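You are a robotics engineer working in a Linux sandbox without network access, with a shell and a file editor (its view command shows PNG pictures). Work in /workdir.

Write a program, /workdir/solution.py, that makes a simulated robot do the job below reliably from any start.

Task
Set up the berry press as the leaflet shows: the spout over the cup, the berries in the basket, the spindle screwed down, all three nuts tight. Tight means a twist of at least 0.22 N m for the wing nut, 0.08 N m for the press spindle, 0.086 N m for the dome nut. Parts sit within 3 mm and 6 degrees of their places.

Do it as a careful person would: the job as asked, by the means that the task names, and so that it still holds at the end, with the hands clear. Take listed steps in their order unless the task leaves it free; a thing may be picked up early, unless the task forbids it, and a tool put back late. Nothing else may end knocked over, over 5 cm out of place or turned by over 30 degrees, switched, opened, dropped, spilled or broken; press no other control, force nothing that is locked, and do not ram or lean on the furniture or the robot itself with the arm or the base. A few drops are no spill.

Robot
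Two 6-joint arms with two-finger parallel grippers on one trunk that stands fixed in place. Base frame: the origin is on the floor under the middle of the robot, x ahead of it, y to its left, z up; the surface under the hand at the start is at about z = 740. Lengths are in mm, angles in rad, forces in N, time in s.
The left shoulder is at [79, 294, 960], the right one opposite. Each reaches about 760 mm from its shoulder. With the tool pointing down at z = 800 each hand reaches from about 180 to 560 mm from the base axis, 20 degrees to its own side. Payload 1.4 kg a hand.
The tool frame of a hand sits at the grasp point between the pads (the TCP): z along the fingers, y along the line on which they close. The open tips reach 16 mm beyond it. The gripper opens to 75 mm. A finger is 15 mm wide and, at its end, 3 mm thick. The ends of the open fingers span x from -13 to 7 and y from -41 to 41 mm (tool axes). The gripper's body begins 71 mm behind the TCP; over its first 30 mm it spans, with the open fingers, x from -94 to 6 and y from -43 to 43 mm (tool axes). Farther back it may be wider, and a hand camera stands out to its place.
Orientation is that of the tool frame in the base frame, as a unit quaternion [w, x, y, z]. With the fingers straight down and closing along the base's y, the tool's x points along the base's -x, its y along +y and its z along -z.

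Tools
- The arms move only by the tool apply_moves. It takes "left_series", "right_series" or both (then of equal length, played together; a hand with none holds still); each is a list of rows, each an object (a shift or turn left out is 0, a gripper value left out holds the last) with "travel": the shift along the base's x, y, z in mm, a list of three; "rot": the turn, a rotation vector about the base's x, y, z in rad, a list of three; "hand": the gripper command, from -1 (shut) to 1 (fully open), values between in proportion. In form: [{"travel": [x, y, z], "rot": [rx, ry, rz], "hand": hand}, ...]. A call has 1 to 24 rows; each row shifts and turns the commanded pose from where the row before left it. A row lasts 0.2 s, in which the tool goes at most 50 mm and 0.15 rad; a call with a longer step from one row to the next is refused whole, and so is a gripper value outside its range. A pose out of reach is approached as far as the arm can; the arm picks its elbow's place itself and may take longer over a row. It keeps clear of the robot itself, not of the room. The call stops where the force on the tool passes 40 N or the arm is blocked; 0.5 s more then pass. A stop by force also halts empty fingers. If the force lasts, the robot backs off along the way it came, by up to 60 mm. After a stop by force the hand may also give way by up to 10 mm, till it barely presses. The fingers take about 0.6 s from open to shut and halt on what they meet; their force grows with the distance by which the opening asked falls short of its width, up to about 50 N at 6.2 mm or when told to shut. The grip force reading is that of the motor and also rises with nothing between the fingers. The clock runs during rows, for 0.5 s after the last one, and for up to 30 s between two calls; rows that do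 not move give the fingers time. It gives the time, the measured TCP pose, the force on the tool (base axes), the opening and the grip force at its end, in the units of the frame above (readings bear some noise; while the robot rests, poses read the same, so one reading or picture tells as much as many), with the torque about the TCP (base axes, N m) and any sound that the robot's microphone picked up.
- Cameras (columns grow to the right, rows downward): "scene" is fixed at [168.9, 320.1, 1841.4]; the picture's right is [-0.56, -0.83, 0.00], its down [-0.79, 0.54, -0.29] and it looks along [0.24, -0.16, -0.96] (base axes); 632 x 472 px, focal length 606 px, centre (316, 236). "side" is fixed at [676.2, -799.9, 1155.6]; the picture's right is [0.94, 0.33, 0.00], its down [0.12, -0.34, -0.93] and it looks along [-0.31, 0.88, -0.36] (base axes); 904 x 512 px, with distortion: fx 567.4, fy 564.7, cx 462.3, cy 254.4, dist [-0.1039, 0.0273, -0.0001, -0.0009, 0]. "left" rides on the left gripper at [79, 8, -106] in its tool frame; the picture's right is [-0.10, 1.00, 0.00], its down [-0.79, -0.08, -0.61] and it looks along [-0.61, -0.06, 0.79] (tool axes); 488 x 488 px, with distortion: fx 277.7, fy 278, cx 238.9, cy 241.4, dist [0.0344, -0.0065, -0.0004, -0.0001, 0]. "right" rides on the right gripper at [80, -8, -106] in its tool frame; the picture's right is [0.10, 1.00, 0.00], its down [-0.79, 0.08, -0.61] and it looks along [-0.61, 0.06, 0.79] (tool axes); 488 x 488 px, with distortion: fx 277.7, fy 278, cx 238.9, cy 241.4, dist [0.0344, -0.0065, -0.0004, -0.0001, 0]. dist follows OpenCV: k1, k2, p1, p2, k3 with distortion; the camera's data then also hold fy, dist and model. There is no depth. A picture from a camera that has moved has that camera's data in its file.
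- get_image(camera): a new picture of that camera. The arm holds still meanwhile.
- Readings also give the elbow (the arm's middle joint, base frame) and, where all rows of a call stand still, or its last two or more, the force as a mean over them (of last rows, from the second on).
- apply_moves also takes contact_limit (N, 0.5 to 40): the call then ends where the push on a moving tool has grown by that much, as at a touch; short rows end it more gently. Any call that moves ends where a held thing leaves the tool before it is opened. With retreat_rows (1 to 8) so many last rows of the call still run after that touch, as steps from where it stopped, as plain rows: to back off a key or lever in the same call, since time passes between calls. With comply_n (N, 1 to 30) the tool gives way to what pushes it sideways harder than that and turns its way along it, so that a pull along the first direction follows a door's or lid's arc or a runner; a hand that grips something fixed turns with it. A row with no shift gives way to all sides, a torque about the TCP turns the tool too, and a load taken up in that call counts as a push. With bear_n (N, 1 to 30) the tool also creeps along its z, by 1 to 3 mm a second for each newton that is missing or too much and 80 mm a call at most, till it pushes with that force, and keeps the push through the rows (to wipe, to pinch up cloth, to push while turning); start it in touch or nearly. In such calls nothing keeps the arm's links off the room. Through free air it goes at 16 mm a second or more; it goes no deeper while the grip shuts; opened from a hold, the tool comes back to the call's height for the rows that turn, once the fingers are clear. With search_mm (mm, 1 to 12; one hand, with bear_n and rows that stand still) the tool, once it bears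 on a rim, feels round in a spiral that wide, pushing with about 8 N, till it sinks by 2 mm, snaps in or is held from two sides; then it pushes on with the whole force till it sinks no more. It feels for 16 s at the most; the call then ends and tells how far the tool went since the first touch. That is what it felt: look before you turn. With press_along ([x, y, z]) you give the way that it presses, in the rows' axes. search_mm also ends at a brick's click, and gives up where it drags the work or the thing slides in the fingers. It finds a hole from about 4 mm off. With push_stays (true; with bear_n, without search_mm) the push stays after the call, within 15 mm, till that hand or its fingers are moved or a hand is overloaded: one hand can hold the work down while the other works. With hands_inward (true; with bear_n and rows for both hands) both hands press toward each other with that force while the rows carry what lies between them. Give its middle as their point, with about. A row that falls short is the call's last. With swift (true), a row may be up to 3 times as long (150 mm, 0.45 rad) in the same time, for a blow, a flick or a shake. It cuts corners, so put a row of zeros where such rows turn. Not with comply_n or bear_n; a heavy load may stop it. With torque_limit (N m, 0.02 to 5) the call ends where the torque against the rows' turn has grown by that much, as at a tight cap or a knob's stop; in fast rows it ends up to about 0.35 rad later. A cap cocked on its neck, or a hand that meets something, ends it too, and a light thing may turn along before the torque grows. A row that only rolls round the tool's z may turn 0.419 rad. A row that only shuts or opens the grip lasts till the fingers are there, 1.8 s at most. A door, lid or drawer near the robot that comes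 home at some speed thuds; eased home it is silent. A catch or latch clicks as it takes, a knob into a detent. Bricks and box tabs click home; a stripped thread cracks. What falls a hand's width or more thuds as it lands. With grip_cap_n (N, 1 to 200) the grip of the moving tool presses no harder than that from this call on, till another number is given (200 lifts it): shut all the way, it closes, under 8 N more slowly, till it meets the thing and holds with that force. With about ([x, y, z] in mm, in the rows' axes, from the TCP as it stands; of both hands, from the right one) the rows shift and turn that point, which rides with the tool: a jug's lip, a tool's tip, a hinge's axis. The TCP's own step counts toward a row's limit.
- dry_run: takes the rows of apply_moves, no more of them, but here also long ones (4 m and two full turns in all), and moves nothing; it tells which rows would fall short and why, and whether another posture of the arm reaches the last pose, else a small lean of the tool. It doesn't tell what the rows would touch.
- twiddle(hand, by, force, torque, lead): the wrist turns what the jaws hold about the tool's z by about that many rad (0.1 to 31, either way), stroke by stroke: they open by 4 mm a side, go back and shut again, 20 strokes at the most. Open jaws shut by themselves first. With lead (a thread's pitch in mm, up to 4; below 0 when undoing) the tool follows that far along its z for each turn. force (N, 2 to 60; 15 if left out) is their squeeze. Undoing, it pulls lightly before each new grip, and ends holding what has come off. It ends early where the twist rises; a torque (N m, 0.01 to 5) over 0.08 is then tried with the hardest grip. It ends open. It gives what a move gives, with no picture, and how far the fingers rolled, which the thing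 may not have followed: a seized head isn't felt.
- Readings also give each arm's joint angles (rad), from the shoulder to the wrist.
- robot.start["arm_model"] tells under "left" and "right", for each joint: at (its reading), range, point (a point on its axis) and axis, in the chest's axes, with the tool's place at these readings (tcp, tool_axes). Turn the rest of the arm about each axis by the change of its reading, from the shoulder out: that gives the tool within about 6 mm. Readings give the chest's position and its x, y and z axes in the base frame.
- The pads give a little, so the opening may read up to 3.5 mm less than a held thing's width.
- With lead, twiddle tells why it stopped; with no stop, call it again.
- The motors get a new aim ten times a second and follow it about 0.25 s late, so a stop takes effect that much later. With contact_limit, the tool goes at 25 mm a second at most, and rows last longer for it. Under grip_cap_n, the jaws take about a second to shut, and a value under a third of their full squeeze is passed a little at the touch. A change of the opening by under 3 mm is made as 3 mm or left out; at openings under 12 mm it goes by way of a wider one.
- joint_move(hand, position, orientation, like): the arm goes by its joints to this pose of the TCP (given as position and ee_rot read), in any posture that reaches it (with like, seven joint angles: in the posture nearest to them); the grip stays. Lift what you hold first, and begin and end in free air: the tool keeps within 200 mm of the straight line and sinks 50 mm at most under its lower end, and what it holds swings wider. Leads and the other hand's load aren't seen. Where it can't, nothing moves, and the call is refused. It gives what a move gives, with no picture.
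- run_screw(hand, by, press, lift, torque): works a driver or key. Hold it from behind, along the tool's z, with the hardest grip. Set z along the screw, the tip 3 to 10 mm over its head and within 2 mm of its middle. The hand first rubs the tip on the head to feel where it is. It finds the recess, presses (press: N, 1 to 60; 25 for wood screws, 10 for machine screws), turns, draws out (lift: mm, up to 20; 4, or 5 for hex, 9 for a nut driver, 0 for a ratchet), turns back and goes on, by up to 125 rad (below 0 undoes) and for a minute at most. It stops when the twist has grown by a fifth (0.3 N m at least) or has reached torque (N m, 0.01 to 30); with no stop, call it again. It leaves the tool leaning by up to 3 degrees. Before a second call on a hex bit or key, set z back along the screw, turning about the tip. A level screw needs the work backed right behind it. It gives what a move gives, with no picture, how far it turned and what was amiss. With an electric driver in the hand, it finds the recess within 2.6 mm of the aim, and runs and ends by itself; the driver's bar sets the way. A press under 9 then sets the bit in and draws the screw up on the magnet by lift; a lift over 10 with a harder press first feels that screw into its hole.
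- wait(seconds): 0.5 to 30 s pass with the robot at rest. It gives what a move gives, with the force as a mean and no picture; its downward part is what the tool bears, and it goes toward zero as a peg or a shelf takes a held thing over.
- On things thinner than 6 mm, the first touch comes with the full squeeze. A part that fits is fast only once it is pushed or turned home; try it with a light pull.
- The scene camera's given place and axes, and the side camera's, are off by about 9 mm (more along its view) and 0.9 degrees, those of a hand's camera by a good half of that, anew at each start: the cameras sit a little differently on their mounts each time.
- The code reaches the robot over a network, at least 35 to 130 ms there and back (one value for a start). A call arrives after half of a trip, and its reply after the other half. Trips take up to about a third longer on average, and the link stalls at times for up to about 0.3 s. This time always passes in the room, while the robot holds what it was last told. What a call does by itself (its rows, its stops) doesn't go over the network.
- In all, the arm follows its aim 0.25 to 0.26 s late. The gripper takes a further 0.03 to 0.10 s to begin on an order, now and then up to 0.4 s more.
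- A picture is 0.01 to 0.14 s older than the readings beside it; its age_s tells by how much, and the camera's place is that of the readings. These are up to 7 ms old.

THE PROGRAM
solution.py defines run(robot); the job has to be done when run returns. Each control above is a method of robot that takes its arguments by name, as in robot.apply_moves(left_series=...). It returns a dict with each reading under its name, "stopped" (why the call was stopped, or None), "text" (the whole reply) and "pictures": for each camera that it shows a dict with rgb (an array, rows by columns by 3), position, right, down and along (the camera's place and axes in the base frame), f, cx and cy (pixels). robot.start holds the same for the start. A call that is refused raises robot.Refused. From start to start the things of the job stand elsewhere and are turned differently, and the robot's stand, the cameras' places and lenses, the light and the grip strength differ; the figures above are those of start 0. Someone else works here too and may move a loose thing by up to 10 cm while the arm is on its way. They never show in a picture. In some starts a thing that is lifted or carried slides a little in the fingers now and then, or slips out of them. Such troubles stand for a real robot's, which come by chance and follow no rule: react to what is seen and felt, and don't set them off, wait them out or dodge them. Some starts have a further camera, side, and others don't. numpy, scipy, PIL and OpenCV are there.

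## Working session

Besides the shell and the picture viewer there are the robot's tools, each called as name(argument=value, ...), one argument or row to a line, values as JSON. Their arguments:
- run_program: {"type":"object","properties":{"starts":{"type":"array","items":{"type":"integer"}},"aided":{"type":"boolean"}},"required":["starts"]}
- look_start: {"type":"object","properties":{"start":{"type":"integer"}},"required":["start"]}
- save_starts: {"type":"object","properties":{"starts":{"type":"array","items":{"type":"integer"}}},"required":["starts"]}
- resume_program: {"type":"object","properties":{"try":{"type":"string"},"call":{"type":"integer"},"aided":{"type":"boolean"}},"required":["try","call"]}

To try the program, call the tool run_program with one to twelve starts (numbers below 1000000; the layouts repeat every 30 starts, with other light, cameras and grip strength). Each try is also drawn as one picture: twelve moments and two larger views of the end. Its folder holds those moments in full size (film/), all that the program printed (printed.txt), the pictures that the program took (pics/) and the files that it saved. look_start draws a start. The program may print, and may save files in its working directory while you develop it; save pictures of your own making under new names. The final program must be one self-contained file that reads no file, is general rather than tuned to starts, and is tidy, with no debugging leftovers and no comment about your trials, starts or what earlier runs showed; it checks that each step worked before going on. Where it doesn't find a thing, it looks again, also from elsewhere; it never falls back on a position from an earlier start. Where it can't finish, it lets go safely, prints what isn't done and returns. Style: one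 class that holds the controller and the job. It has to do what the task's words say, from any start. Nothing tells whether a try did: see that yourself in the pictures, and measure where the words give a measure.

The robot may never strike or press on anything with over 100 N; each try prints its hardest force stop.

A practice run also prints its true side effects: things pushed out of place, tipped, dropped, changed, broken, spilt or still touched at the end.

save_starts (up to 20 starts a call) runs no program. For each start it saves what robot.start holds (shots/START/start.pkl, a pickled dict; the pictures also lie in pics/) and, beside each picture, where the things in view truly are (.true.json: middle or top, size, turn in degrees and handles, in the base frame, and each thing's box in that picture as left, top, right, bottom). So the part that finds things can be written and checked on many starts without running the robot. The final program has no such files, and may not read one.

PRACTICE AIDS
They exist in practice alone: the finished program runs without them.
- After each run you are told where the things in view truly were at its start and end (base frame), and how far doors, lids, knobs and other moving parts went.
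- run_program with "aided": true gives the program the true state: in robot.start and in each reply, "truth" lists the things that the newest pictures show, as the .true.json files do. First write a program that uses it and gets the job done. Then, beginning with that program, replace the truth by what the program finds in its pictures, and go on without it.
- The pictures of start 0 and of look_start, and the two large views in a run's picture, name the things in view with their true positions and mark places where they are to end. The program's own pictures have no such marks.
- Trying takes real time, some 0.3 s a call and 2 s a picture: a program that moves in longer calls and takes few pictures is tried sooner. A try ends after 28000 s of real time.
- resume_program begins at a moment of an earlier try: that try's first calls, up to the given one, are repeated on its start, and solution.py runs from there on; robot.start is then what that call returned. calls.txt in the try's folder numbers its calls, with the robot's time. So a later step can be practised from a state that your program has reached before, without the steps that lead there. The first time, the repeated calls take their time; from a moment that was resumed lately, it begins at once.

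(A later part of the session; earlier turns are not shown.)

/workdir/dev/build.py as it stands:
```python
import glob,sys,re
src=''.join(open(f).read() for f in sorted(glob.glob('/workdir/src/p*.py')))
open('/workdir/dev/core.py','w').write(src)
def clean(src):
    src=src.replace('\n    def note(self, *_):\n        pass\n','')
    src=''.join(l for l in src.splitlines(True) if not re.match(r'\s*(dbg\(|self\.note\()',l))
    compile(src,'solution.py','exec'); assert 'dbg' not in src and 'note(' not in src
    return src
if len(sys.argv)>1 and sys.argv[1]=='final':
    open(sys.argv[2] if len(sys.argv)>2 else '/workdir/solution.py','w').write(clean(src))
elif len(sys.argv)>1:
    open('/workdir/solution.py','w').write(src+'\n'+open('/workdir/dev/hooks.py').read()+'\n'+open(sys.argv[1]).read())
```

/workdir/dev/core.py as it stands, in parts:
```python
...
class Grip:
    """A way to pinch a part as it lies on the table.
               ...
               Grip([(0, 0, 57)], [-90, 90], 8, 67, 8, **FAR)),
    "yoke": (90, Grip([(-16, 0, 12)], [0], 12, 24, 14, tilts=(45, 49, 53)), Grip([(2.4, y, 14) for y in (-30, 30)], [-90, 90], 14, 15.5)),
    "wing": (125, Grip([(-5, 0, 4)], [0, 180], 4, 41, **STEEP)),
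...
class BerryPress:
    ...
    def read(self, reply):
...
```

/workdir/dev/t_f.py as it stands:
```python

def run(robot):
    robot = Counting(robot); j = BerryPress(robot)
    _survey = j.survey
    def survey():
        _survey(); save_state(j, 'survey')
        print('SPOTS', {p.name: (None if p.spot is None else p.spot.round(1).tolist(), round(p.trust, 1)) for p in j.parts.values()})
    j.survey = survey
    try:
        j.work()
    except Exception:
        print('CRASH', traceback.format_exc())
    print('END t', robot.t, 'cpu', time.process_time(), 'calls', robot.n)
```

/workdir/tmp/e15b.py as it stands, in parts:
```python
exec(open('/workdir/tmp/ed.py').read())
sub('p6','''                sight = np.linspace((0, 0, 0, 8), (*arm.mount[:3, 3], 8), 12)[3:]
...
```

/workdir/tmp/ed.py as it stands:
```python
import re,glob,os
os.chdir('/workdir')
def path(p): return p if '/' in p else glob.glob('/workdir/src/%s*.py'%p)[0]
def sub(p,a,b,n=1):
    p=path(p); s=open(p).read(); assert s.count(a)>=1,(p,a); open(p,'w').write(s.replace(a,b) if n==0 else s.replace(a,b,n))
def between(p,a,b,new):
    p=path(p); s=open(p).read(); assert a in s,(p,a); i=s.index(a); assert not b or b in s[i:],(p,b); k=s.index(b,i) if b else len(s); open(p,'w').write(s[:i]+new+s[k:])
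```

```bash
cd /workdir && cat > tmp/e1.py <<'E'
exec(open('/workdir/tmp/ed.py').read())
sub('p2','Grip([(-16, 0, 12)], [0], 12, 24, 14, tilts=(45, 49, 53))','Grip([(-17, 0, 12)], [0], 12, 24, 14, tilts=(49, 53))')
E
python3 tmp/e1.py; python3 dev/build.py dev/t_f.py; export OMP_NUM_THREADS=1 OPENBLAS_NUM_THREADS=1; (timeout 560 python3 tmp/plansim.py "range(0,15)" > tmp/o1.txt 2>&1 &); timeout 560 python3 tmp/plansim.py "range(15,30)" > tmp/o2.txt 2>&1; sleep 20; cat tmp/o1.txt tmp/o2.txt | awk '{n=gsub(/>/,">"); t=($0 ~ /TROUBLE|Error/) ? $0 : ""; print $1,$2,"relays",n,t}' | tr '\n' ';'
```

```text
yoke 36 relays 0 ;dome 68 relays 0 ;wing 60 relays 2 ;2 22s relays 1 ;3 23s relays 1 ;4 26s relays 2 ;5 31s relays 1 ;6 25s relays 2 ;7 28s relays 2 ;8 22s relays 1 ;9 27s relays 2 ;10 52s relays 7 ;11 28s relays 1 ;12 27s relays 4 ;13 44s relays 4 ;15 36s relays 1 ;16 23s relays 1 ;17 24s relays 1 ;18 29s relays 4 ;19 15s relays 0 ;20 27s relays 2 ;21 29s relays 4 ;22 29s relays 1 ;23 25s relays 2 ;24 30s relays 4 ;25 25s relays 1 ;26 24s relays 3 ;27 35s relays 2 ;28 20s relays 1 ;29 34s relays 3 ;
```

```bash
cd /workdir; grep -c . tmp/o1.txt; grep -a "TROUBLE\|Error" tmp/o1.txt tmp/o2.txt; pgrep -af python | head; tail -15 solution.py; cp -r src tmp/src_ctx17b
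```

```text
16
    else: print(*a)


def run(robot):
    robot = Counting(robot); j = BerryPress(robot)
    _survey = j.survey
    def survey():
        _survey(); save_state(j, 'survey')
        print('SPOTS', {p.name: (None if p.spot is None else p.spot.round(1).tolist(), round(p.trust, 1)) for p in j.parts.values()})
    j.survey = survey
    try:
        j.work()
    except Exception:
        print('CRASH', traceback.format_exc())
    print('END t', robot.t, 'cpu', time.process_time(), 'calls', robot.n)
```

run_program(
  starts=[179,180,181,182,183,184,185,186,187,188,189,190],
)

```text
start 179: the program ran to its end; ended at 1361 s after 703 calls; force stops 0; side effects: none; picture: runs/057_start179/film.png
truly, at the start (base frame, mm): berry press frame middle [574.0, -6.0, 830.0], turned -99.0 degrees; enamel juice cup middle [591.0, 438.0, 757.0], turned 113.0 degrees; spouted juice pan middle [590.0, 205.0, 750.0], turned 14.0 degrees; grooved drain disc middle [442.0, 376.0, 745.0], turned 157.0 degrees; perforated press basket middle [688.0, 339.0, 774.0], turned 171.0 degrees; muslin berry parcel middle [535.0, 342.0, 761.0], turned -58.0 degrees; pressing plate middle [511.0, -431.0, 756.0], turned 132.0 degrees; press yoke middle [680.0, -281.0, 750.0], turned 84.0 degrees; cross handle middle [411.0, -248.0, 745.0], turned -141.0 degrees; wing nut middle [406.0, -76.0, 750.0], turned 22.0 degrees; wing nut middle [514.0, -228.0, 750.0], turned -178.0 degrees; press spindle middle [727.0, 107.0, 751.0], turned 133.0 degrees; dome nut middle [522.0, -316.0, 750.0], turned -140.0 degrees; spindle holder middle [595.0, -210.0, 753.0], turned -90.0 degrees
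truly, at the end (base frame, mm): berry press frame middle [417.0, 175.0, 830.0], turned -110.0 degrees; enamel juice cup middle [360.0, 196.0, 769.0], turned 84.0 degrees; spouted juice pan middle [433.0, 169.0, 802.0], turned -110.0 degrees; grooved drain disc middle [448.0, 164.0, 801.0], turned 124.0 degrees; perforated press basket middle [448.0, 165.0, 830.0], turned 153.0 degrees; muslin berry parcel middle [446.0, 166.0, 827.0], turned -76.0 degrees; pressing plate middle [449.0, 165.0, 864.0], turned -154.0 degrees; press yoke middle [448.0, 162.0, 902.0], turned -110.0 degrees; cross handle middle [449.0, 162.0, 943.0], turned -22.0 degrees; wing nut middle [421.0, 88.0, 918.0], turned -38.0 degrees; wing nut middle [476.0, 238.0, 918.0], turned 172.0 degrees; press spindle middle [448.0, 162.0, 918.0], turned -171.0 degrees; dome nut middle [448.0, 162.0, 958.0], turned -158.0 degrees

start 180: the program ran to its end; ended at 1583 s after 681 calls; force stops 0; side effects: none; picture: runs/057_start180/film.png
truly, at the start (base frame, mm): berry press frame middle [458.0, 109.0, 830.0], turned -70.0 degrees; enamel juice cup middle [258.0, 281.0, 757.0], turned 73.0 degrees; spouted juice pan middle [501.0, 332.0, 750.0], turned 98.0 degrees; grooved drain disc middle [366.0, 301.0, 745.0], turned -105.0 degrees; perforated press basket middle [539.0, 494.0, 774.0], turned 32.0 degrees; muslin berry parcel middle [426.0, 480.0, 761.0], turned -101.0 degrees; pressing plate middle [277.0, 123.0, 756.0], turned 58.0 degrees; press yoke middle [358.0, -275.0, 750.0], turned 174.0 degrees; cross handle middle [319.0, -159.0, 745.0], turned 169.0 degrees; wing nut middle [378.0, -60.0, 750.0], turned -11.0 degrees; wing nut middle [517.0,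 -146.0, 750.0], turned 66.0 degrees; press spindle middle [555.0, -243.0, 751.0], turned -57.0 degrees; dome nut middle [359.0, -394.0, 750.0], turned 3.0 degrees; spindle holder middle [445.0, -110.0, 753.0], turned -90.0 degrees
truly, at the end (base frame, mm): berry press frame middle [393.0, 195.0, 830.0], turned -46.0 degrees; enamel juice cup middle [352.0, 153.0, 769.0], turned -35.0 degrees; spouted juice pan middle [407.0, 206.0, 802.0], turned -48.0 degrees; grooved drain disc middle [419.0, 217.0, 801.0], turned -76.0 degrees; perforated press basket middle [419.0, 216.0, 830.0], turned -29.0 degrees; muslin berry parcel middle [417.0, 218.0, 827.0], turned -132.0 degrees; pressing plate middle [419.0, 217.0, 864.0], turned 133.0 degrees; press yoke middle [418.0, 218.0, 902.0], turned 134.0 degrees; cross handle middle [419.0, 218.0, 943.0], turned -137.0 degrees; wing nut middle [473.0, 160.0, 918.0], turned -21.0 degrees; wing nut middle [362.0, 276.0, 918.0], turned 57.0 degrees; press spindle middle [418.0, 218.0, 918.0], turned -92.0 degrees; dome nut middle [418.0, 218.0, 958.0], turned -24.0 degrees

start 181: the program ran to its end; ended at 1251 s after 620 calls; force stops 0; side effects: none; picture: runs/057_start181/film.png
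truly, at the start (base frame, mm): berry press frame middle [388.0, 328.0, 830.0], turned -34.0 degrees; enamel juice cup middle [431.0, 530.0, 757.0], turned 21.0 degrees; spouted juice pan middle [210.0, 476.0, 750.0], turned -176.0 degrees; grooved drain disc middle [8.0, 528.0, 745.0], turned 61.0 degrees; perforated press basket middle [193.0, 705.0, 774.0], turned 21.0 degrees; muslin berry parcel middle [120.0, 571.0, 761.0], turned -9.0 degrees; pressing plate middle [346.0, 101.0, 756.0], turned -149.0 degrees; press yoke middle [684.0, 191.0, 750.0], turned -32.0 degrees; cross handle middle [599.0, 143.0, 745.0], turned -49.0 degrees; wing nut middle [787.0, 359.0, 750.0], turned 35.0 degrees; wing nut middle [477.0, 37.0, 750.0], turned -112.0 degrees; press spindle middle [630.0, 503.0, 751.0], turned 114.0 degrees; dome nut middle [616.0, -67.0, 750.0], turned -160.0 degrees; leaflet middle [430.0, 742.0, 873.0], turned -45.0 degrees
truly, at the end (base frame, mm): berry press frame middle [388.0, 328.0, 830.0], turned -34.0 degrees; enamel juice cup middle [354.0, 279.0, 769.0], turned 31.0 degrees; spouted juice pan middle [398.0, 342.0, 802.0], turned -34.0 degrees; perforated press basket middle [405.0, 356.0, 830.0], turned 0.0 degrees; muslin berry parcel middle [402.0, 356.0, 827.0], turned -44.0 degrees; pressing plate middle [406.0, 356.0, 864.0], turned -108.0 degrees; press yoke middle [408.0, 356.0, 902.0], turned -35.0 degrees; cross handle middle [408.0, 355.0, 943.0], turned -35.0 degrees; wing nut middle [341.0, 401.0, 918.0], turned 22.0 degrees; wing nut middle [473.0, 311.0, 918.0], turned -11.0 degrees; press spindle middle [408.0, 356.0, 918.0], turned -169.0 degrees; dome nut middle [408.0, 356.0, 958.0], turned -173.0 degrees;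 leaflet middle [430.0, 742.0, 873.0], turned -45.0 degrees

start 182: the program ran to its end; ended at 1218 s after 596 calls; force stops 0; side effects: none; picture: runs/057_start182/film.png
truly, at the start (base frame, mm): berry press frame middle [371.0, 111.0, 830.0], turned -101.0 degrees; enamel juice cup middle [205.0, 83.0, 757.0], turned -124.0 degrees; spouted juice pan middle [459.0, 321.0, 750.0], turned -63.0 degrees; grooved drain disc middle [383.0, 641.0, 745.0], turned -137.0 degrees; perforated press basket middle [435.0, 497.0, 774.0], turned 37.0 degrees; muslin berry parcel middle [291.0, 440.0, 761.0], turned -57.0 degrees; pressing plate middle [260.0, -339.0, 756.0], turned -51.0 degrees; press yoke middle [563.0, -130.0, 750.0], turned 172.0 degrees; cross handle middle [387.0, -325.0, 745.0], turned 87.0 degrees; wing nut middle [353.0, -132.0, 750.0], turned -68.0 degrees; wing nut middle [255.0, -107.0, 750.0], turned 120.0 degrees; press spindle middle [304.0, -206.0, 751.0], turned -58.0 degrees; dome nut middle [539.0, 5.0, 750.0], turned 69.0 degrees; spindle holder middle [395.0, -60.0, 753.0], turned -90.0 degrees; leaflet middle [675.0, 249.0, 873.0], turned -91.0 degrees
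truly, at the end (base frame, mm): berry press frame middle [371.0, 111.0, 830.0], turned -101.0 degrees; enamel juice cup middle [313.0, 123.0, 769.0], turned 31.0 degrees; spouted juice pan middle [388.0, 107.0, 802.0], turned -100.0 degrees; grooved drain disc middle [403.0, 104.0, 801.0], turned 108.0 degrees; perforated press basket middle [403.0, 104.0, 830.0], turned -2.0 degrees; muslin berry parcel middle [402.0, 107.0, 827.0], turned -144.0 degrees; pressing plate middle [403.0, 105.0, 864.0], turned -77.0 degrees; press yoke middle [405.0, 105.0, 902.0], turned -101.0 degrees; cross handle middle [404.0, 105.0, 943.0], turned 168.0 degrees; wing nut middle [420.0, 183.0, 918.0], turned -32.0 degrees; wing nut middle [389.0, 26.0, 918.0], turned 43.0 degrees; press spindle middle [405.0, 105.0, 918.0], turned -133.0 degrees; dome nut middle [405.0, 105.0, 958.0], turned -40.0 degrees

start 183: the program ran to its end; ended at 1269 s after 610 calls; force stops 0; side effects: none; picture: runs/057_start183/film.png
truly, at the start (base frame, mm): berry press frame middle [349.0, 38.0, 830.0], turned -3.0 degrees; enamel juice cup middle [533.0, 85.0, 757.0], turned -149.0 degrees; spouted juice pan middle [486.0, 301.0, 750.0], turned -91.0 degrees; grooved drain disc middle [346.0, 197.0, 745.0], turned 151.0 degrees; perforated press basket middle [282.0, 436.0, 774.0], turned -135.0 degrees; muslin berry parcel middle [468.0, 419.0, 761.0], turned -73.0 degrees; pressing plate middle [450.0, -276.0, 756.0], turned 24.0 degrees; press yoke middle [547.0, -153.0, 750.0], turned 107.0 degrees; cross handle middle [637.0, 37.0, 745.0], turned 99.0 degrees; wing nut middle [590.0, -360.0, 750.0], turned 31.0 degrees; wing nut middle [252.0, -229.0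, 750.0], turned -120.0 degrees; press spindle middle [680.0, -113.0, 751.0], turned 18.0 degrees; dome nut middle [378.0, -286.0, 750.0], turned 36.0 degrees; spindle holder middle [445.0, -110.0, 753.0], turned -90.0 degrees
truly, at the end (base frame, mm): berry press frame middle [348.0, 38.0, 830.0], turned -3.0 degrees; enamel juice cup middle [344.0, -19.0, 769.0], turned 148.0 degrees; spouted juice pan middle [349.0, 56.0, 802.0], turned -1.0 degrees; grooved drain disc middle [349.0, 72.0, 801.0], turned 88.0 degrees; perforated press basket middle [348.0, 71.0, 830.0], turned 177.0 degrees; muslin berry parcel middle [349.0, 73.0, 827.0], turned -120.0 degrees; pressing plate middle [349.0, 70.0, 864.0], turned 76.0 degrees; press yoke middle [351.0, 73.0, 902.0], turned 177.0 degrees; cross handle middle [351.0, 72.0, 943.0], turned 86.0 degrees; wing nut middle [270.0, 77.0, 918.0], turned 51.0 degrees; wing nut middle [430.0, 68.0, 918.0], turned -41.0 degrees; press spindle middle [351.0, 73.0, 918.0], turned -100.0 degrees; dome nut middle [351.0, 73.0, 958.0], turned 12.0 degrees

start 184: the program ran to its end; ended at 1254 s after 629 calls; force stops 0; side effects: none; picture: runs/057_start184/film.png
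truly, at the start (base frame, mm): berry press frame middle [505.0, 56.0, 830.0], turned -102.0 degrees; enamel juice cup middle [302.0, 175.0, 757.0], turned 83.0 degrees; spouted juice pan middle [490.0, 283.0, 750.0], turned -2.0 degrees; grooved drain disc middle [534.0, 488.0, 745.0], turned 160.0 degrees; perforated press basket middle [376.0, 268.0, 774.0], turned -31.0 degrees; muslin berry parcel middle [423.0, 437.0, 761.0], turned -68.0 degrees; pressing plate middle [324.0, 39.0, 756.0], turned 138.0 degrees; press yoke middle [701.0, -91.0, 750.0], turned 63.0 degrees; cross handle middle [424.0, -381.0, 745.0], turned 86.0 degrees; wing nut middle [321.0, -105.0, 750.0], turned 95.0 degrees; wing nut middle [331.0, -58.0, 750.0], turned 0.0 degrees; press spindle middle [486.0, -234.0, 751.0], turned -112.0 degrees; dome nut middle [374.0, -145.0, 750.0], turned 107.0 degrees; spindle holder middle [495.0, -110.0, 753.0], turned -90.0 degrees
truly, at the end (base frame, mm): berry press frame middle [362.0, 195.0, 830.0], turned -37.0 degrees; enamel juice cup middle [328.0, 148.0, 769.0], turned 180.0 degrees; spouted juice pan middle [374.0, 210.0, 802.0], turned -38.0 degrees; grooved drain disc middle [384.0, 222.0, 801.0], turned 179.0 degrees; perforated press basket middle [385.0, 222.0, 830.0], turned 33.0 degrees; muslin berry parcel middle [383.0, 220.0, 827.0], turned -33.0 degrees; pressing plate middle [384.0, 221.0, 864.0], turned -141.0 degrees; press yoke middle [383.0, 222.0, 902.0], turned -37.0 degrees; cross handle middle [383.0, 222.0, 943.0], turned -128.0 degrees; wing nut middle [446.0, 174.0, 918.0], turned 154.0 degrees; wing nut middle [319.0, 271.0, 918.0], turned -11.0 degrees; press spindle middle [383.0, 222.0, 918.0], turned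 -127.0 degrees; dome nut middle [383.0, 222.0, 958.0], turned 93.0 degrees

start 185: the program ran to its end; ended at 1069 s after 545 calls; force stops 0; side effects: none; picture: runs/057_start185/film.png
truly, at the start (base frame, mm): berry press frame middle [396.0, 73.0, 830.0], turned 22.0 degrees; enamel juice cup middle [252.0, 350.0, 757.0], turned -45.0 degrees; spouted juice pan middle [386.0, 298.0, 750.0], turned -99.0 degrees; grooved drain disc middle [209.0, 75.0, 745.0], turned -50.0 degrees; perforated press basket middle [449.0, 420.0, 774.0], turned 164.0 degrees; muslin berry parcel middle [398.0, 511.0, 761.0], turned -61.0 degrees; pressing plate middle [218.0, -265.0, 756.0], turned -132.0 degrees; press yoke middle [642.0, -202.0, 750.0], turned 20.0 degrees; cross handle middle [284.0, -158.0, 745.0], turned 113.0 degrees; wing nut middle [616.0, -68.0, 750.0], turned 72.0 degrees; wing nut middle [301.0, -400.0, 750.0], turned 69.0 degrees; press spindle middle [208.0, -16.0, 751.0], turned 133.0 degrees; dome nut middle [381.0, -276.0, 750.0], turned 105.0 degrees; spindle holder middle [395.0, -110.0, 753.0], turned -90.0 degrees
truly, at the end (base frame, mm): berry press frame middle [397.0, 115.0, 830.0], turned 29.0 degrees; enamel juice cup middle [427.0, 63.0, 769.0], turned -170.0 degrees; spouted juice pan middle [390.0, 131.0, 802.0], turned 31.0 degrees; grooved drain disc middle [382.0, 145.0, 801.0], turned -138.0 degrees; perforated press basket middle [383.0, 145.0, 830.0], turned 84.0 degrees; muslin berry parcel middle [380.0, 148.0, 827.0], turned -108.0 degrees; pressing plate middle [382.0, 145.0, 864.0], turned -147.0 degrees; press yoke middle [382.0, 145.0, 902.0], turned 29.0 degrees; cross handle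 middle [284.0, -158.0, 745.0], turned 113.0 degrees; wing nut middle [310.0, 106.0, 918.0], turned 54.0 degrees; wing nut middle [451.0, 183.0, 918.0], turned -23.0 degrees; press spindle middle [208.0, -16.0, 751.0], turned 133.0 degrees; dome nut middle [381.0, -276.0, 750.0], turned 105.0 degrees

start 186: the program ran to its end; ended at 1265 s after 622 calls; force stops 0; side effects: none; picture: runs/057_start186/film.png
truly, at the start (base frame, mm): berry press frame middle [540.0, 31.0, 830.0], turned -15.0 degrees; enamel juice cup middle [501.0, 231.0, 757.0], turned -162.0 degrees; spouted juice pan middle [604.0, 267.0, 750.0], turned 0.0 degrees; grooved drain disc middle [630.0, 474.0, 745.0], turned 134.0 degrees; perforated press basket middle [368.0, 237.0, 774.0], turned 177.0 degrees; muslin berry parcel middle [396.0, 445.0, 761.0], turned -106.0 degrees; pressing plate middle [360.0, 128.0, 756.0], turned -177.0 degrees; press yoke middle [590.0, -251.0, 750.0], turned 90.0 degrees; cross handle middle [507.0, -271.0, 745.0], turned -170.0 degrees; wing nut middle [473.0, -461.0, 750.0], turned 138.0 degrees; wing nut middle [400.0, -217.0, 750.0], turned -62.0 degrees; press spindle middle [346.0, 4.0, 751.0], turned 176.0 degrees; dome nut middle [337.0, -101.0, 750.0], turned 64.0 degrees; spindle holder middle [495.0, -160.0, 753.0], turned -90.0 degrees
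truly, at the end (base frame, mm): berry press frame middle [372.0, 170.0, 830.0], turned -17.0 degrees; enamel juice cup middle [355.0, 113.0, 769.0], turned -85.0 degrees; spouted juice pan middle [378.0, 187.0, 802.0], turned -16.0 degrees; grooved drain disc middle [383.0, 202.0, 801.0], turned 120.0 degrees; perforated press basket middle [383.0, 201.0, 830.0], turned 130.0 degrees; muslin berry parcel middle [381.0, 202.0, 827.0], turned -167.0 degrees; pressing plate middle [383.0, 201.0, 864.0], turned -179.0 degrees; press yoke middle [383.0, 203.0, 902.0], turned 163.0 degrees; cross handle middle [383.0, 203.0, 943.0], turned -108.0 degrees; wing nut middle [306.0, 227.0, 918.0], turned -128.0 degrees; wing nut middle [458.0, 179.0, 918.0], turned -22.0 degrees; press spindle middle [383.0, 203.0, 918.0], turned -93.0 degrees; dome nut middle [383.0, 203.0, 958.0], turned 48.0 degrees

start 187: the program ran to its end; ended at 1319 s after 624 calls; force stops 0; side effects: none; picture: runs/057_start187/film.png
truly, at the start (base frame, mm): berry press frame middle [472.0, 69.0, 830.0], turned 31.0 degrees; enamel juice cup middle [309.0, 309.0, 757.0], turned 147.0 degrees; spouted juice pan middle [433.0, 310.0, 750.0], turned 11.0 degrees; grooved drain disc middle [367.0, 475.0, 745.0], turned 99.0 degrees; perforated press basket middle [507.0, 547.0, 774.0], turned -111.0 degrees; muslin berry parcel middle [451.0, 437.0, 761.0], turned -104.0 degrees; pressing plate middle [346.0, -134.0, 756.0], turned -158.0 degrees; press yoke middle [666.0, -239.0, 750.0], turned 175.0 degrees; cross handle middle [435.0, -438.0, 745.0], turned 77.0 degrees; wing nut middle [296.0, 103.0, 750.0], turned 156.0 degrees; wing nut middle [336.0,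 -295.0, 750.0], turned 86.0 degrees; press spindle middle [715.0, -57.0, 751.0], turned 52.0 degrees; dome nut middle [238.0, -348.0, 750.0], turned -20.0 degrees; spindle holder middle [445.0, -110.0, 753.0], turned -90.0 degrees; leaflet middle [724.0, 301.0, 873.0], turned -89.0 degrees
truly, at the end (base frame, mm): berry press frame middle [449.0, 110.0, 830.0], turned 57.0 degrees; enamel juice cup middle [498.0, 77.0, 769.0], turned 70.0 degrees; spouted juice pan middle [434.0, 120.0, 802.0], turned 59.0 degrees; grooved drain disc middle [420.0, 128.0, 801.0], turned 54.0 degrees; perforated press basket middle [421.0, 128.0, 830.0], turned -100.0 degrees; muslin berry parcel middle [420.0, 128.0, 827.0], turned -121.0 degrees; pressing plate middle [420.0, 128.0, 864.0], turned -100.0 degrees; press yoke middle [420.0, 129.0, 902.0], turned -123.0 degrees; cross handle middle [420.0, 129.0, 943.0], turned 149.0 degrees; wing nut middle [463.0, 195.0, 918.0], turned 154.0 degrees; wing nut middle [377.0, 61.0, 918.0], turned 38.0 degrees; press spindle middle [420.0, 129.0, 918.0], turned -140.0 degrees; dome nut middle [420.0, 129.0, 958.0], turned 51.0 degrees

start 188: the program ran to its end; ended at 1355 s after 629 calls; force stops 0; side effects: none; picture: runs/057_start188/film.png
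truly, at the start (base frame, mm): berry press frame middle [475.0, 14.0, 830.0], turned 23.0 degrees; enamel juice cup middle [382.0, 490.0, 757.0], turned 131.0 degrees; spouted juice pan middle [545.0, 244.0, 750.0], turned 7.0 degrees; grooved drain disc middle [421.0, 352.0, 745.0], turned -113.0 degrees; perforated press basket middle [664.0, 281.0, 774.0], turned 107.0 degrees; muslin berry parcel middle [544.0, 444.0, 761.0], turned -114.0 degrees; pressing plate middle [440.0, -248.0, 756.0], turned 106.0 degrees; press yoke middle [760.0, -146.0, 750.0], turned -12.0 degrees; cross handle middle [544.0, -427.0, 745.0], turned -89.0 degrees; wing nut middle [631.0, -299.0, 750.0], turned 3.0 degrees; wing nut middle [476.0, -309.0, 750.0], turned -179.0 degrees; press spindle middle [681.0, 39.0, 751.0], turned -27.0 degrees; dome nut middle [345.0, -275.0, 750.0], turned -15.0 degrees; spindle holder middle [545.0, -160.0, 753.0], turned -90.0 degrees
truly, at the end (base frame, mm): berry press frame middle [443.0, 87.0, 830.0], turned 66.0 degrees; enamel juice cup middle [496.0, 61.0, 769.0], turned 73.0 degrees; spouted juice pan middle [427.0, 95.0, 802.0], turned 67.0 degrees; perforated press basket middle [414.0, 101.0, 830.0], turned 85.0 degrees; muslin berry parcel middle [413.0, 103.0, 827.0], turned -122.0 degrees; pressing plate middle [414.0, 100.0, 864.0], turned -172.0 degrees; press yoke middle [412.0, 101.0, 902.0], turned 66.0 degrees; cross handle middle [412.0, 101.0, 943.0], turned -26.0 degrees; wing nut middle [379.0, 28.0, 918.0], turned 47.0 degrees; wing nut middle [445.0, 174.0, 918.0], turned -150.0 degrees; press spindle middle [412.0, 101.0, 918.0], turned -143.0 degrees; dome nut middle [412.0, 101.0, 958.0], turned 34.0 degrees

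start 189: the program ran to its end; ended at 1437 s after 707 calls; force stops 1, the hardest at 40 N; side effects: none; picture: runs/057_start189/film.png
truly, at the start (base frame, mm): berry press frame middle [485.0, 87.0, 830.0], turned 174.0 degrees; enamel juice cup middle [349.0, 381.0, 757.0], turned -53.0 degrees; spouted juice pan middle [499.0, 321.0, 750.0], turned 27.0 degrees; grooved drain disc middle [315.0, 181.0, 745.0], turned -18.0 degrees; perforated press basket middle [347.0, 484.0, 774.0], turned -12.0 degrees; muslin berry parcel middle [505.0, 504.0, 761.0], turned -88.0 degrees; pressing plate middle [717.0, -59.0, 756.0], turned -99.0 degrees; press yoke middle [588.0, -315.0, 750.0], turned 59.0 degrees; cross handle middle [460.0, -289.0, 745.0], turned -5.0 degrees; wing nut middle [350.0, -60.0, 750.0], turned -79.0 degrees; wing nut middle [354.0, -251.0, 750.0], turned 165.0 degrees; press spindle middle [400.0, -99.0, 751.0], turned 159.0 degrees; dome nut middle [350.0, -169.0, 750.0], turned -107.0 degrees; spindle holder middle [495.0, -110.0, 753.0], turned -90.0 degrees
truly, at the end (base frame, mm): berry press frame middle [401.0, 175.0, 830.0], turned 122.0 degrees; enamel juice cup middle [452.0, 204.0, 769.0], turned 164.0 degrees; spouted juice pan middle [386.0, 165.0, 802.0], turned 123.0 degrees; perforated press basket middle [372.0, 155.0, 830.0], turned -86.0 degrees; pressing plate middle [372.0, 155.0, 864.0], turned -130.0 degrees; press yoke middle [373.0, 157.0, 902.0], turned -58.0 degrees; cross handle middle [373.0, 156.0, 943.0], turned 30.0 degrees; wing nut middle [331.0, 226.0, 918.0], turned -20.0 degrees; wing nut middle [414.0, 89.0, 918.0], turned -140.0 degrees; press spindle middle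 [373.0, 157.0, 918.0], turned -93.0 degrees; dome nut middle [373.0, 157.0, 958.0], turned -147.0 degrees

start 190: the program ran to its end; ended at 1715 s after 846 calls; force stops 0; side effects: none; picture: runs/057_start190/film.png
truly, at the start (base frame, mm): berry press frame middle [644.0, -134.0, 830.0], turned 24.0 degrees; enamel juice cup middle [254.0, 367.0, 757.0], turned -26.0 degrees; spouted juice pan middle [422.0, 198.0, 750.0], turned -72.0 degrees; grooved drain disc middle [275.0, 199.0, 745.0], turned 22.0 degrees; perforated press basket middle [477.0, 416.0, 774.0], turned 72.0 degrees; muslin berry parcel middle [396.0, 388.0, 761.0], turned -103.0 degrees; pressing plate middle [329.0, 46.0, 756.0], turned -161.0 degrees; press yoke middle [442.0, -395.0, 750.0], turned -173.0 degrees; cross handle middle [449.0, -242.0, 745.0], turned 173.0 degrees; wing nut middle [315.0, -255.0, 750.0], turned -130.0 degrees; wing nut middle [271.0, -318.0, 750.0], turned 97.0 degrees; press spindle middle [423.0, -16.0, 751.0], turned 66.0 degrees; dome nut middle [273.0, -129.0, 750.0], turned 167.0 degrees; spindle holder middle [445.0, -110.0, 753.0], turned -90.0 degrees; leaflet middle [694.0, 378.0, 873.0], turned -81.0 degrees
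truly, at the end (base frame, mm): berry press frame middle [462.0, -287.0, 830.0], turned 77.0 degrees; enamel juice cup middle [519.0, -300.0, 769.0], turned 173.0 degrees; spouted juice pan middle [443.0, -283.0, 802.0], turned 79.0 degrees; grooved drain disc middle [427.0, -281.0, 801.0], turned -61.0 degrees; perforated press basket middle [427.0, -282.0, 830.0], turned -77.0 degrees; muslin berry parcel middle [424.0, -282.0, 827.0], turned 117.0 degrees; pressing plate middle [427.0, -282.0, 864.0], turned 144.0 degrees; press yoke middle [428.0, -280.0, 902.0], turned -103.0 degrees; cross handle middle [428.0, -281.0, 943.0], turned 166.0 degrees; wing nut middle [411.0, -358.0, 918.0], turned 164.0 degrees; wing nut middle [446.0, -202.0, 918.0], turned -167.0 degrees; press spindle middle [428.0, -280.0, 918.0], turned -148.0 degrees; dome nut middle [428.0, -280.0, 958.0], turned 51.0 degrees
```

```bash
cd /workdir; for d in runs/057_*; do echo "== $d"; grep -a "Trouble\|Not done\|set up\|CRASH\|!! call\|LOST\|SLID\|could not" $d/out.txt | cut -c1-170; done
```

```text
== runs/057_start179
   !! call 403 apply_moves stopped: stopped in row 10 (left hand): the torque grew by the amount asked; the commanded pose is now the measured one
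   !! call 506 apply_moves stopped: stopped in row 11 (left hand): the torque grew by the amount asked; the commanded pose is now the measured one
   SLID [ 1.56 -1.8  -3.26 -1.74 -0.29 -0.  ]
   !! call 590 apply_moves stopped: stopped in row 15 (left hand): the torque grew by the amount asked; the commanded pose is now the measured one
   !! call 682 apply_moves stopped: stopped in row 20 (left hand): the torque grew by the amount asked; the commanded pose is now the measured one
   !! call 687 apply_moves stopped: stopped in row 2 (left hand): the torque grew by the amount asked; the commanded pose is now the measured one
The press is set up.
== runs/057_start180
Trouble: the pan does not sit right
   !! call 370 apply_moves stopped: stopped in row 6 (left hand): the torque grew by the amount asked; the commanded pose is now the measured one
   !! call 472 apply_moves stopped: stopped in row 11 (left hand): the torque grew by the amount asked; the commanded pose is now the measured one
   !! call 560 apply_moves stopped: stopped in row 6 (left hand): the torque grew by the amount asked; the commanded pose is now the measured one
   !! call 664 apply_moves stopped: stopped in row 5 (left hand): the torque grew by the amount asked; the commanded pose is now the measured one
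The press is set up.
== runs/057_start181
Trouble: the pan is not where it was
Trouble: the pan does not sit right
   SLID [-2.05 -2.63  5.69  0.57 -0.18  0.  ]
   !! call 319 apply_moves stopped: stopped in row 11 (left hand): the torque grew by the amount asked; the commanded pose is now the measured one
   !! call 422 apply_moves stopped: stopped in row 12 (left hand): the torque grew by the amount asked; the commanded pose is now the measured one
   !! call 505 apply_moves stopped: stopped in row 7 (left hand): the torque grew by the amount asked; the commanded pose is now the measured one
   !! call 604 apply_moves stopped: stopped in row 5 (left hand): the torque grew by the amount asked; the commanded pose is now the measured one
The press is set up.
== runs/057_start182
   !! call 266 apply_moves stopped: stopped in row 11 (left hand): the torque grew by the amount asked; the commanded pose is now the measured one
   !! call 370 apply_moves stopped: stopped in row 4 (left hand): the torque grew by the amount asked; the commanded pose is now the measured one
   !! call 451 apply_moves stopped: stopped in row 15 (left hand): the torque grew by the amount asked; the commanded pose is now the measured one
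Trouble: the handle is not where it was
   SLID [ 3.84 -1.11 -8.38  1.24  1.46  0.01]
   !! call 579 apply_moves stopped: stopped in row 3 (left hand): the torque grew by the amount asked; the commanded pose is now the measured one
The press is set up.
== runs/057_start183
   !! call 269 apply_moves stopped: stopped in row 3 (left hand): the torque grew by the amount asked; the commanded pose is now the measured one
   !! call 374 apply_moves stopped: stopped in row 11 (left hand): the torque grew by the amount asked; the commanded pose is now the measured one
   SLID [ 1.32  1.88 -2.34 -0.35 -0.65  0.  ]
   !! call 477 apply_moves stopped: stopped in row 9 (left hand): the torque grew by the amount asked; the commanded pose is now the measured one
   !! call 597 apply_moves stopped: stopped in row 17 (left hand): the torque grew by the amount asked; the commanded pose is now the measured one
The press is set up.
== runs/057_start184
   !! call 327 apply_moves stopped: stopped in row 11 (left hand): the torque grew by the amount asked; the commanded pose is now the measured one
   !! call 430 apply_moves stopped: stopped in row 12 (left hand): the torque grew by the amount asked; the commanded pose is now the measured one
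   !! call 502 apply_moves stopped: stopped in row 14 (left hand): the torque grew by the amount asked; the commanded pose is now the measured one
   !! call 613 apply_moves stopped: stopped in row 17 (left hand): the torque grew by the amount asked; the commanded pose is now the measured one
The press is set up.
== runs/057_start185
   !! call 63 apply_moves stopped: stopped in row 7 (left hand): the held thing left the tool; the commanded pose is now the measured one
Trouble: the left arm was stopped: stopped in row 7 (left hand): the held thing left the tool; the commanded pose is now the measured one
LOST pan [399.6  295.06 836.69]
   !! call 82 apply_moves stopped: stopped in row 4 (left hand): the held thing left the tool; the commanded pose is now the measured one
Trouble: the left arm was stopped: stopped in row 4 (left hand): the held thing left the tool; the commanded pose is now the measured one
LOST pan [437.55 293.26 766.04]
   SLID [-1.74 -0.16 -2.35 -3.05  4.92  0.64]
   SLID [ 0.48 -0.99 -7.5   0.54  0.35 -0.  ]
   SLID [-0.41 -0.54 -2.25 -0.08 -0.33 -0.06]
   !! call 366 apply_moves stopped: stopped in row 3 (left hand): the torque grew by the amount asked; the commanded pose is now the measured one
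   !! call 483 apply_moves stopped: stopped in row 10 (left hand): the torque grew by the amount asked; the commanded pose is now the measured one
Trouble: no hand can carry the spindle
Trouble: no hand can carry the spindle
Trouble: no hand can carry the spindle
Trouble: no hand can carry the spindle
Trouble: no hand can carry the spindle
Trouble: no hand can carry the spindle
Trouble: no hand can carry the spindle
Trouble: no hand can carry the spindle
Not done: spindle, handle, dome (8 tries failed).
== runs/057_start186
   SLID [-0.91  0.42 -3.75  0.08  0.14  0.  ]
   !! call 328 apply_moves stopped: stopped in row 4 (left hand): the torque grew by the amount asked; the commanded pose is now the measured one
   !! call 432 apply_moves stopped: stopped in row 10 (left hand): the torque grew by the amount asked; the commanded pose is now the measured one
   !! call 505 apply_moves stopped: stopped in row 6 (left hand): the torque grew by the amount asked; the commanded pose is now the measured one
   !! call 606 apply_moves stopped: stopped in row 4 (left hand): the torque grew by the amount asked; the commanded pose is now the measured one
The press is set up.
== runs/057_start187
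   SLID [ 1.46  0.98  0.78 -0.29 -2.6  -0.02]
   !! call 291 apply_moves stopped: stopped in row 5 (left hand): the torque grew by the amount asked; the commanded pose is now the measured one
   !! call 415 apply_moves stopped: stopped in row 11 (left hand): the torque grew by the amount asked; the commanded pose is now the measured one
   SLID [ 2.53  2.29 -3.95  0.34 -1.44  0.04]
   !! call 507 apply_moves stopped: stopped in row 9 (left hand): the torque grew by the amount asked; the commanded pose is now the measured one
   !! call 607 apply_moves stopped: stopped in row 20 (left hand): the torque grew by the amount asked; the commanded pose is now the measured one
The press is set up.
== runs/057_start188
   !! call 313 apply_moves stopped: stopped in row 3 (left hand): the torque grew by the amount asked; the commanded pose is now the measured one
   !! call 416 apply_moves stopped: stopped in row 6 (left hand): the torque grew by the amount asked; the commanded pose is now the measured one
   SLID [ 4.77 -1.12 -2.66 -0.58 -2.37 -0.  ]
   !! call 514 apply_moves stopped: stopped in row 14 (left hand): the torque grew by the amount asked; the commanded pose is now the measured one
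   !! call 610 apply_moves stopped: stopped in row 20 (left hand): the torque grew by the amount asked; the commanded pose is now the measured one
The press is set up.
== runs/057_start189
Trouble: the cup is not where it was
   !! call 64 apply_moves stopped: stopped in row 6 (left hand): the held thing left the tool; the commanded pose is now the measured one
Trouble: the left arm was stopped: stopped in row 6 (left hand): the held thing left the tool; the commanded pose is now the measured one
LOST pan [495.33 328.95 819.04]
Trouble: the pan does not sit right
   !! call 109 apply_moves stopped: stopped in row 2 (left hand): the force on the tool passed its limit at 40 N (the readings are from after the stop); the commanded pos
   !! call 395 apply_moves stopped: stopped in row 5 (left hand): the torque grew by the amount asked; the commanded pose is now the measured one
   !! call 506 apply_moves stopped: stopped in row 11 (left hand): the torque grew by the amount asked; the commanded pose is now the measured one
   !! call 581 apply_moves stopped: stopped in row 9 (left hand): the torque grew by the amount asked; the commanded pose is now the measured one
   !! call 691 apply_moves stopped: stopped in row 17 (left hand): the torque grew by the amount asked; the commanded pose is now the measured one
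The press is set up.
== runs/057_start190
Trouble: the cup is not where it was
   SLID [-4.21  1.12  8.46  0.23 -0.84 -0.  ]
   SLID [-1.66  1.03  6.63  0.94 -1.47  0.  ]
Trouble: the cup does not go in
   SLID [-3.62 -3.5   4.09  0.62  0.3  -0.  ]
   !! call 530 apply_moves stopped: stopped in row 11 (right hand): the torque grew by the amount asked; the commanded pose is now the measured one
   !! call 633 apply_moves stopped: stopped in row 8 (right hand): the torque grew by the amount asked; the commanded pose is now the measured one
   !! call 637 apply_moves stopped: stopped in row 3 (right hand): the torque grew by the amount asked; the commanded pose is now the measured one
   !! call 730 apply_moves stopped: stopped in row 3 (right hand): the torque grew by the amount asked; the commanded pose is now the measured one
   !! call 830 apply_moves stopped: stopped in row 8 (right hand): the torque grew by the amount asked; the commanded pose is now the measured one
The press is set up.
```

```bash
cd /workdir && grep -a -v "   find \|   see \|   stroke\|   turn" runs/057_start185/out.txt | grep -a -n "SPOTS\|PLAN\|PULL\|pull\|ASIDE\|relay\|CHECKPOINT\|MOVE" | cut -c1-220 | head -50; sed -n 80,140p src/p9_drag.py
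```

```text
6:CHECKPOINT survey call 34 t 106.1
7:SPOTS {'frame': ([384.4, 101.8, 0.4], np.float64(31.1)), 'holder': ([392.0, -111.9, -0.0], np.float64(6.7)), 'leaflet': ([681.1, 325.9, -1.6], np.float64(1.6)), 'cup': ([256.2, 351.5, 0.0], np.float64(6.7)), 'pan': ([4
8:PLAN cup left last lean -0 -0 [ 0.73  1.04  1.08  1.04  1.57 -0.71] 106.1
10:PLAN cup left last lean 15 15 [ 0.66  0.83  1.46  0.64  1.44 -0.5 ] 114.7
22:CHECKPOINT cup_done call 56 t 149.6
24:PLAN pan left last lean 15 15 [0.49 0.39 2.03 0.63 1.81 1.13] 149.6
34:PLAN pan left last lean -0 -0 [0.48 0.38 2.07 0.71 1.57 1.92] 194.9
43:PLAN pan left last lean -12 -12 [0.3  0.62 1.75 0.92 1.41 0.94] 236.2
64:CHECKPOINT pan_done call 113 t 270.1
66:PULLS [384.4  100.62   0.37] [('left', 80.0, 48, np.float64(80.0))] []
78:   relay 2 16.368717254348837
79:PLAN disc left last lean -12 -12 [ 0.53  0.83  1.39  1.05  1.75 -1.03] 300.0
93:CHECKPOINT disc_done call 150 t 334.6
95:PLAN basket left last lean 15 15 [ 0.36  0.54  1.65  0.78  1.4  -0.68] 334.6
110:CHECKPOINT basket_done call 170 t 367.6
112:PLAN berries left last lean 15 15 [0.36 0.47 1.6  0.82 1.59 0.09] 367.6
124:CHECKPOINT berries_done call 186 t 394.7
126:   relay 2 14.967422646890615
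127:PLAN plate right [320. -30. 740.] lean -12 -12 [0.66 0.82 1.61 0.81 1.43 0.98] 394.7
133:PLAN plate left last lean 15 15 [0.36 0.48 1.64 0.78 1.59 0.09] 424.4
147:CHECKPOINT plate_done call 220 t 462.0
149:PULLS [438.17 152.74   0.49] [('left', -80.0, 192, np.float64(60.0))] []
160:PLAN yoke right last lean 35 35 [1.02 0.75 1.12 0.7  1.89 0.39] 488.0
181:CHECKPOINT yoke_done call 271 t 560.2
183:PLAN wing 1 right last lean 42 42 [ 0.99  0.32  1.75  0.34  1.4  -0.26] 560.2
193:   pull 2.4 0.40
231:CHECKPOINT wing 1_done call 376 t 755.3
233:   relay 2 14.290211160536849
234:PLAN wing 2 right [290. -30. 740.] lean 15 15 [ 0.89  0.59  1.98  0.47  1.36 -1.25] 755.3
240:PLAN wing 2 left last lean 15 15 [0.29 0.47 1.41 1.03 1.64 0.28] 783.7
250:   pull 1.5 0.56
291:CHECKPOINT wing 2_done call 495 t 977.8
293:   no relay
294:   no relay
295:   no relay
297:   no relay
298:   no relay
299:   no relay
301:   no relay
302:   no relay
303:   no relay
305:   no relay
306:   no relay
307:   no relay
309:   no relay
310:   no relay
311:   no relay
313:   no relay
314:   no relay
315:   no relay

    def can_pull(self, pull):
        """Whether the hand and the arm have room at both ends of a pull, and for the commands that run ahead of it."""
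        for spot in pull.spots[[0, -1]]:
            frame = flat(*spot)
            tool = self.post_hold(pull.arm, apply(frame, (pull.post, 0, 0)))
            seated = [part for part in self.standing() if part.seat is not None]
            extra = [(self.frame, frame)] + [(part, frame @ part.seat) for part in seated]
            balls = np.vstack([moved_balls(tool, hand_balls(40)), pull.arm.chain(pull.arm.solve(tool))[1]])
            if pull.arm.slack(tool) < 0.05 or self.clearance(balls, [self.frame, *seated], extra).min() < 4:
                return False
        return (ROBOT.distance(balls[:, :3] + 70 * rot_z(pull.heading)[:, 0]) > balls[:, 3]).all()

    def draw(self, pull):
        """Takes the frame by a post, eases its weight and draws it along."""
        arm, way, length = pull.arm, rot_z(pull.heading)[:, 0], min(pull.length, 140)
        self.visit_press(arm, shifted(self.post_hold(arm, apply(self.pose_of(self.frame), (pull.post, 0, 0))), 50 * UP), 44)
        post = apply(self.look_at_press(arm)[1], (pull.post, 0, 0))
        start = self.post_hold(arm, post)
        self.land(arm, start, self.straight(arm, arm.tool(), shifted(start, 14 * UP), 15), 4)
        self.fingers(arm, 0)
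        force, done, stopped = 10 * UP, 0.0, None
        while not stopped and 9 < arm.gap < 18 and done < length - 6 and norm(force[:2]) < 24:
            goal = self.post_hold(arm, post + min(done + 15, length + 4) * way)
            stopped = self.lean_on(arm, arm.solve(goal), force)
            miss = offset(goal, arm.tool())[:3] * (1, 1, 0)
            force = force + 0.12 * miss + 0.18 * (miss @ way) * way
            done = offset(self.post_hold(arm, post + done * way), arm.tool())[:3] @ -way + done
            dbg("   draw %.0f" % done, force, miss, self.force(arm))
        for _ in range(2):
            self.lean_on(arm, arm.q, 0)
        self.fingers(arm, 44)
        self.frame.spot = self.towed(self.frame.spot, pull.post, pull.heading, done)
        self.unsettle(self.frame, 12, 0.15)
        self.rise(arm, 50)
        self.look_at_press(arm)
        if done < 15:
            raise Trouble("the frame does not follow")

    def lean_on(self, arm, q, force):
        """Eases the commands over to those that hold the readings q with this force. Returns why it stopped, if it did."""
        return self.send(arm, np.linspace(arm.inverse(arm.command), q + arm.push(q, force), 4)[1:])

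    def move_frame(self, measure):
        """Draws the frame till a measure of its spot is negative, if there is a way; what lies in that is set aside."""
        for _ in range(16):
            pulls, in_way = self.plan_pulls(measure) if measure(self.frame.spot) > 0 else ([], [])
            if not pulls:
                return
            dbg("PULLS", self.frame.spot, [(p.arm.name, p.post, round(p.heading / DEG), p.length) for p in pulls], [p.name for p in in_way])
            if in_way:
                rim = self.frame.footprint(pose()) * 1.3 @ (1, 1j)
                self.set_aside(in_way[0], [planar(pull.spots[:, :2] @ [[1], [1j]] + np.exp(1j * pull.spots[:, 2:]) * rim).reshape(-1, 2)
                                           for pull in pulls])
            else:
                self.draw(pulls[0])
        raise Trouble("the frame does not get where it is needed")
```

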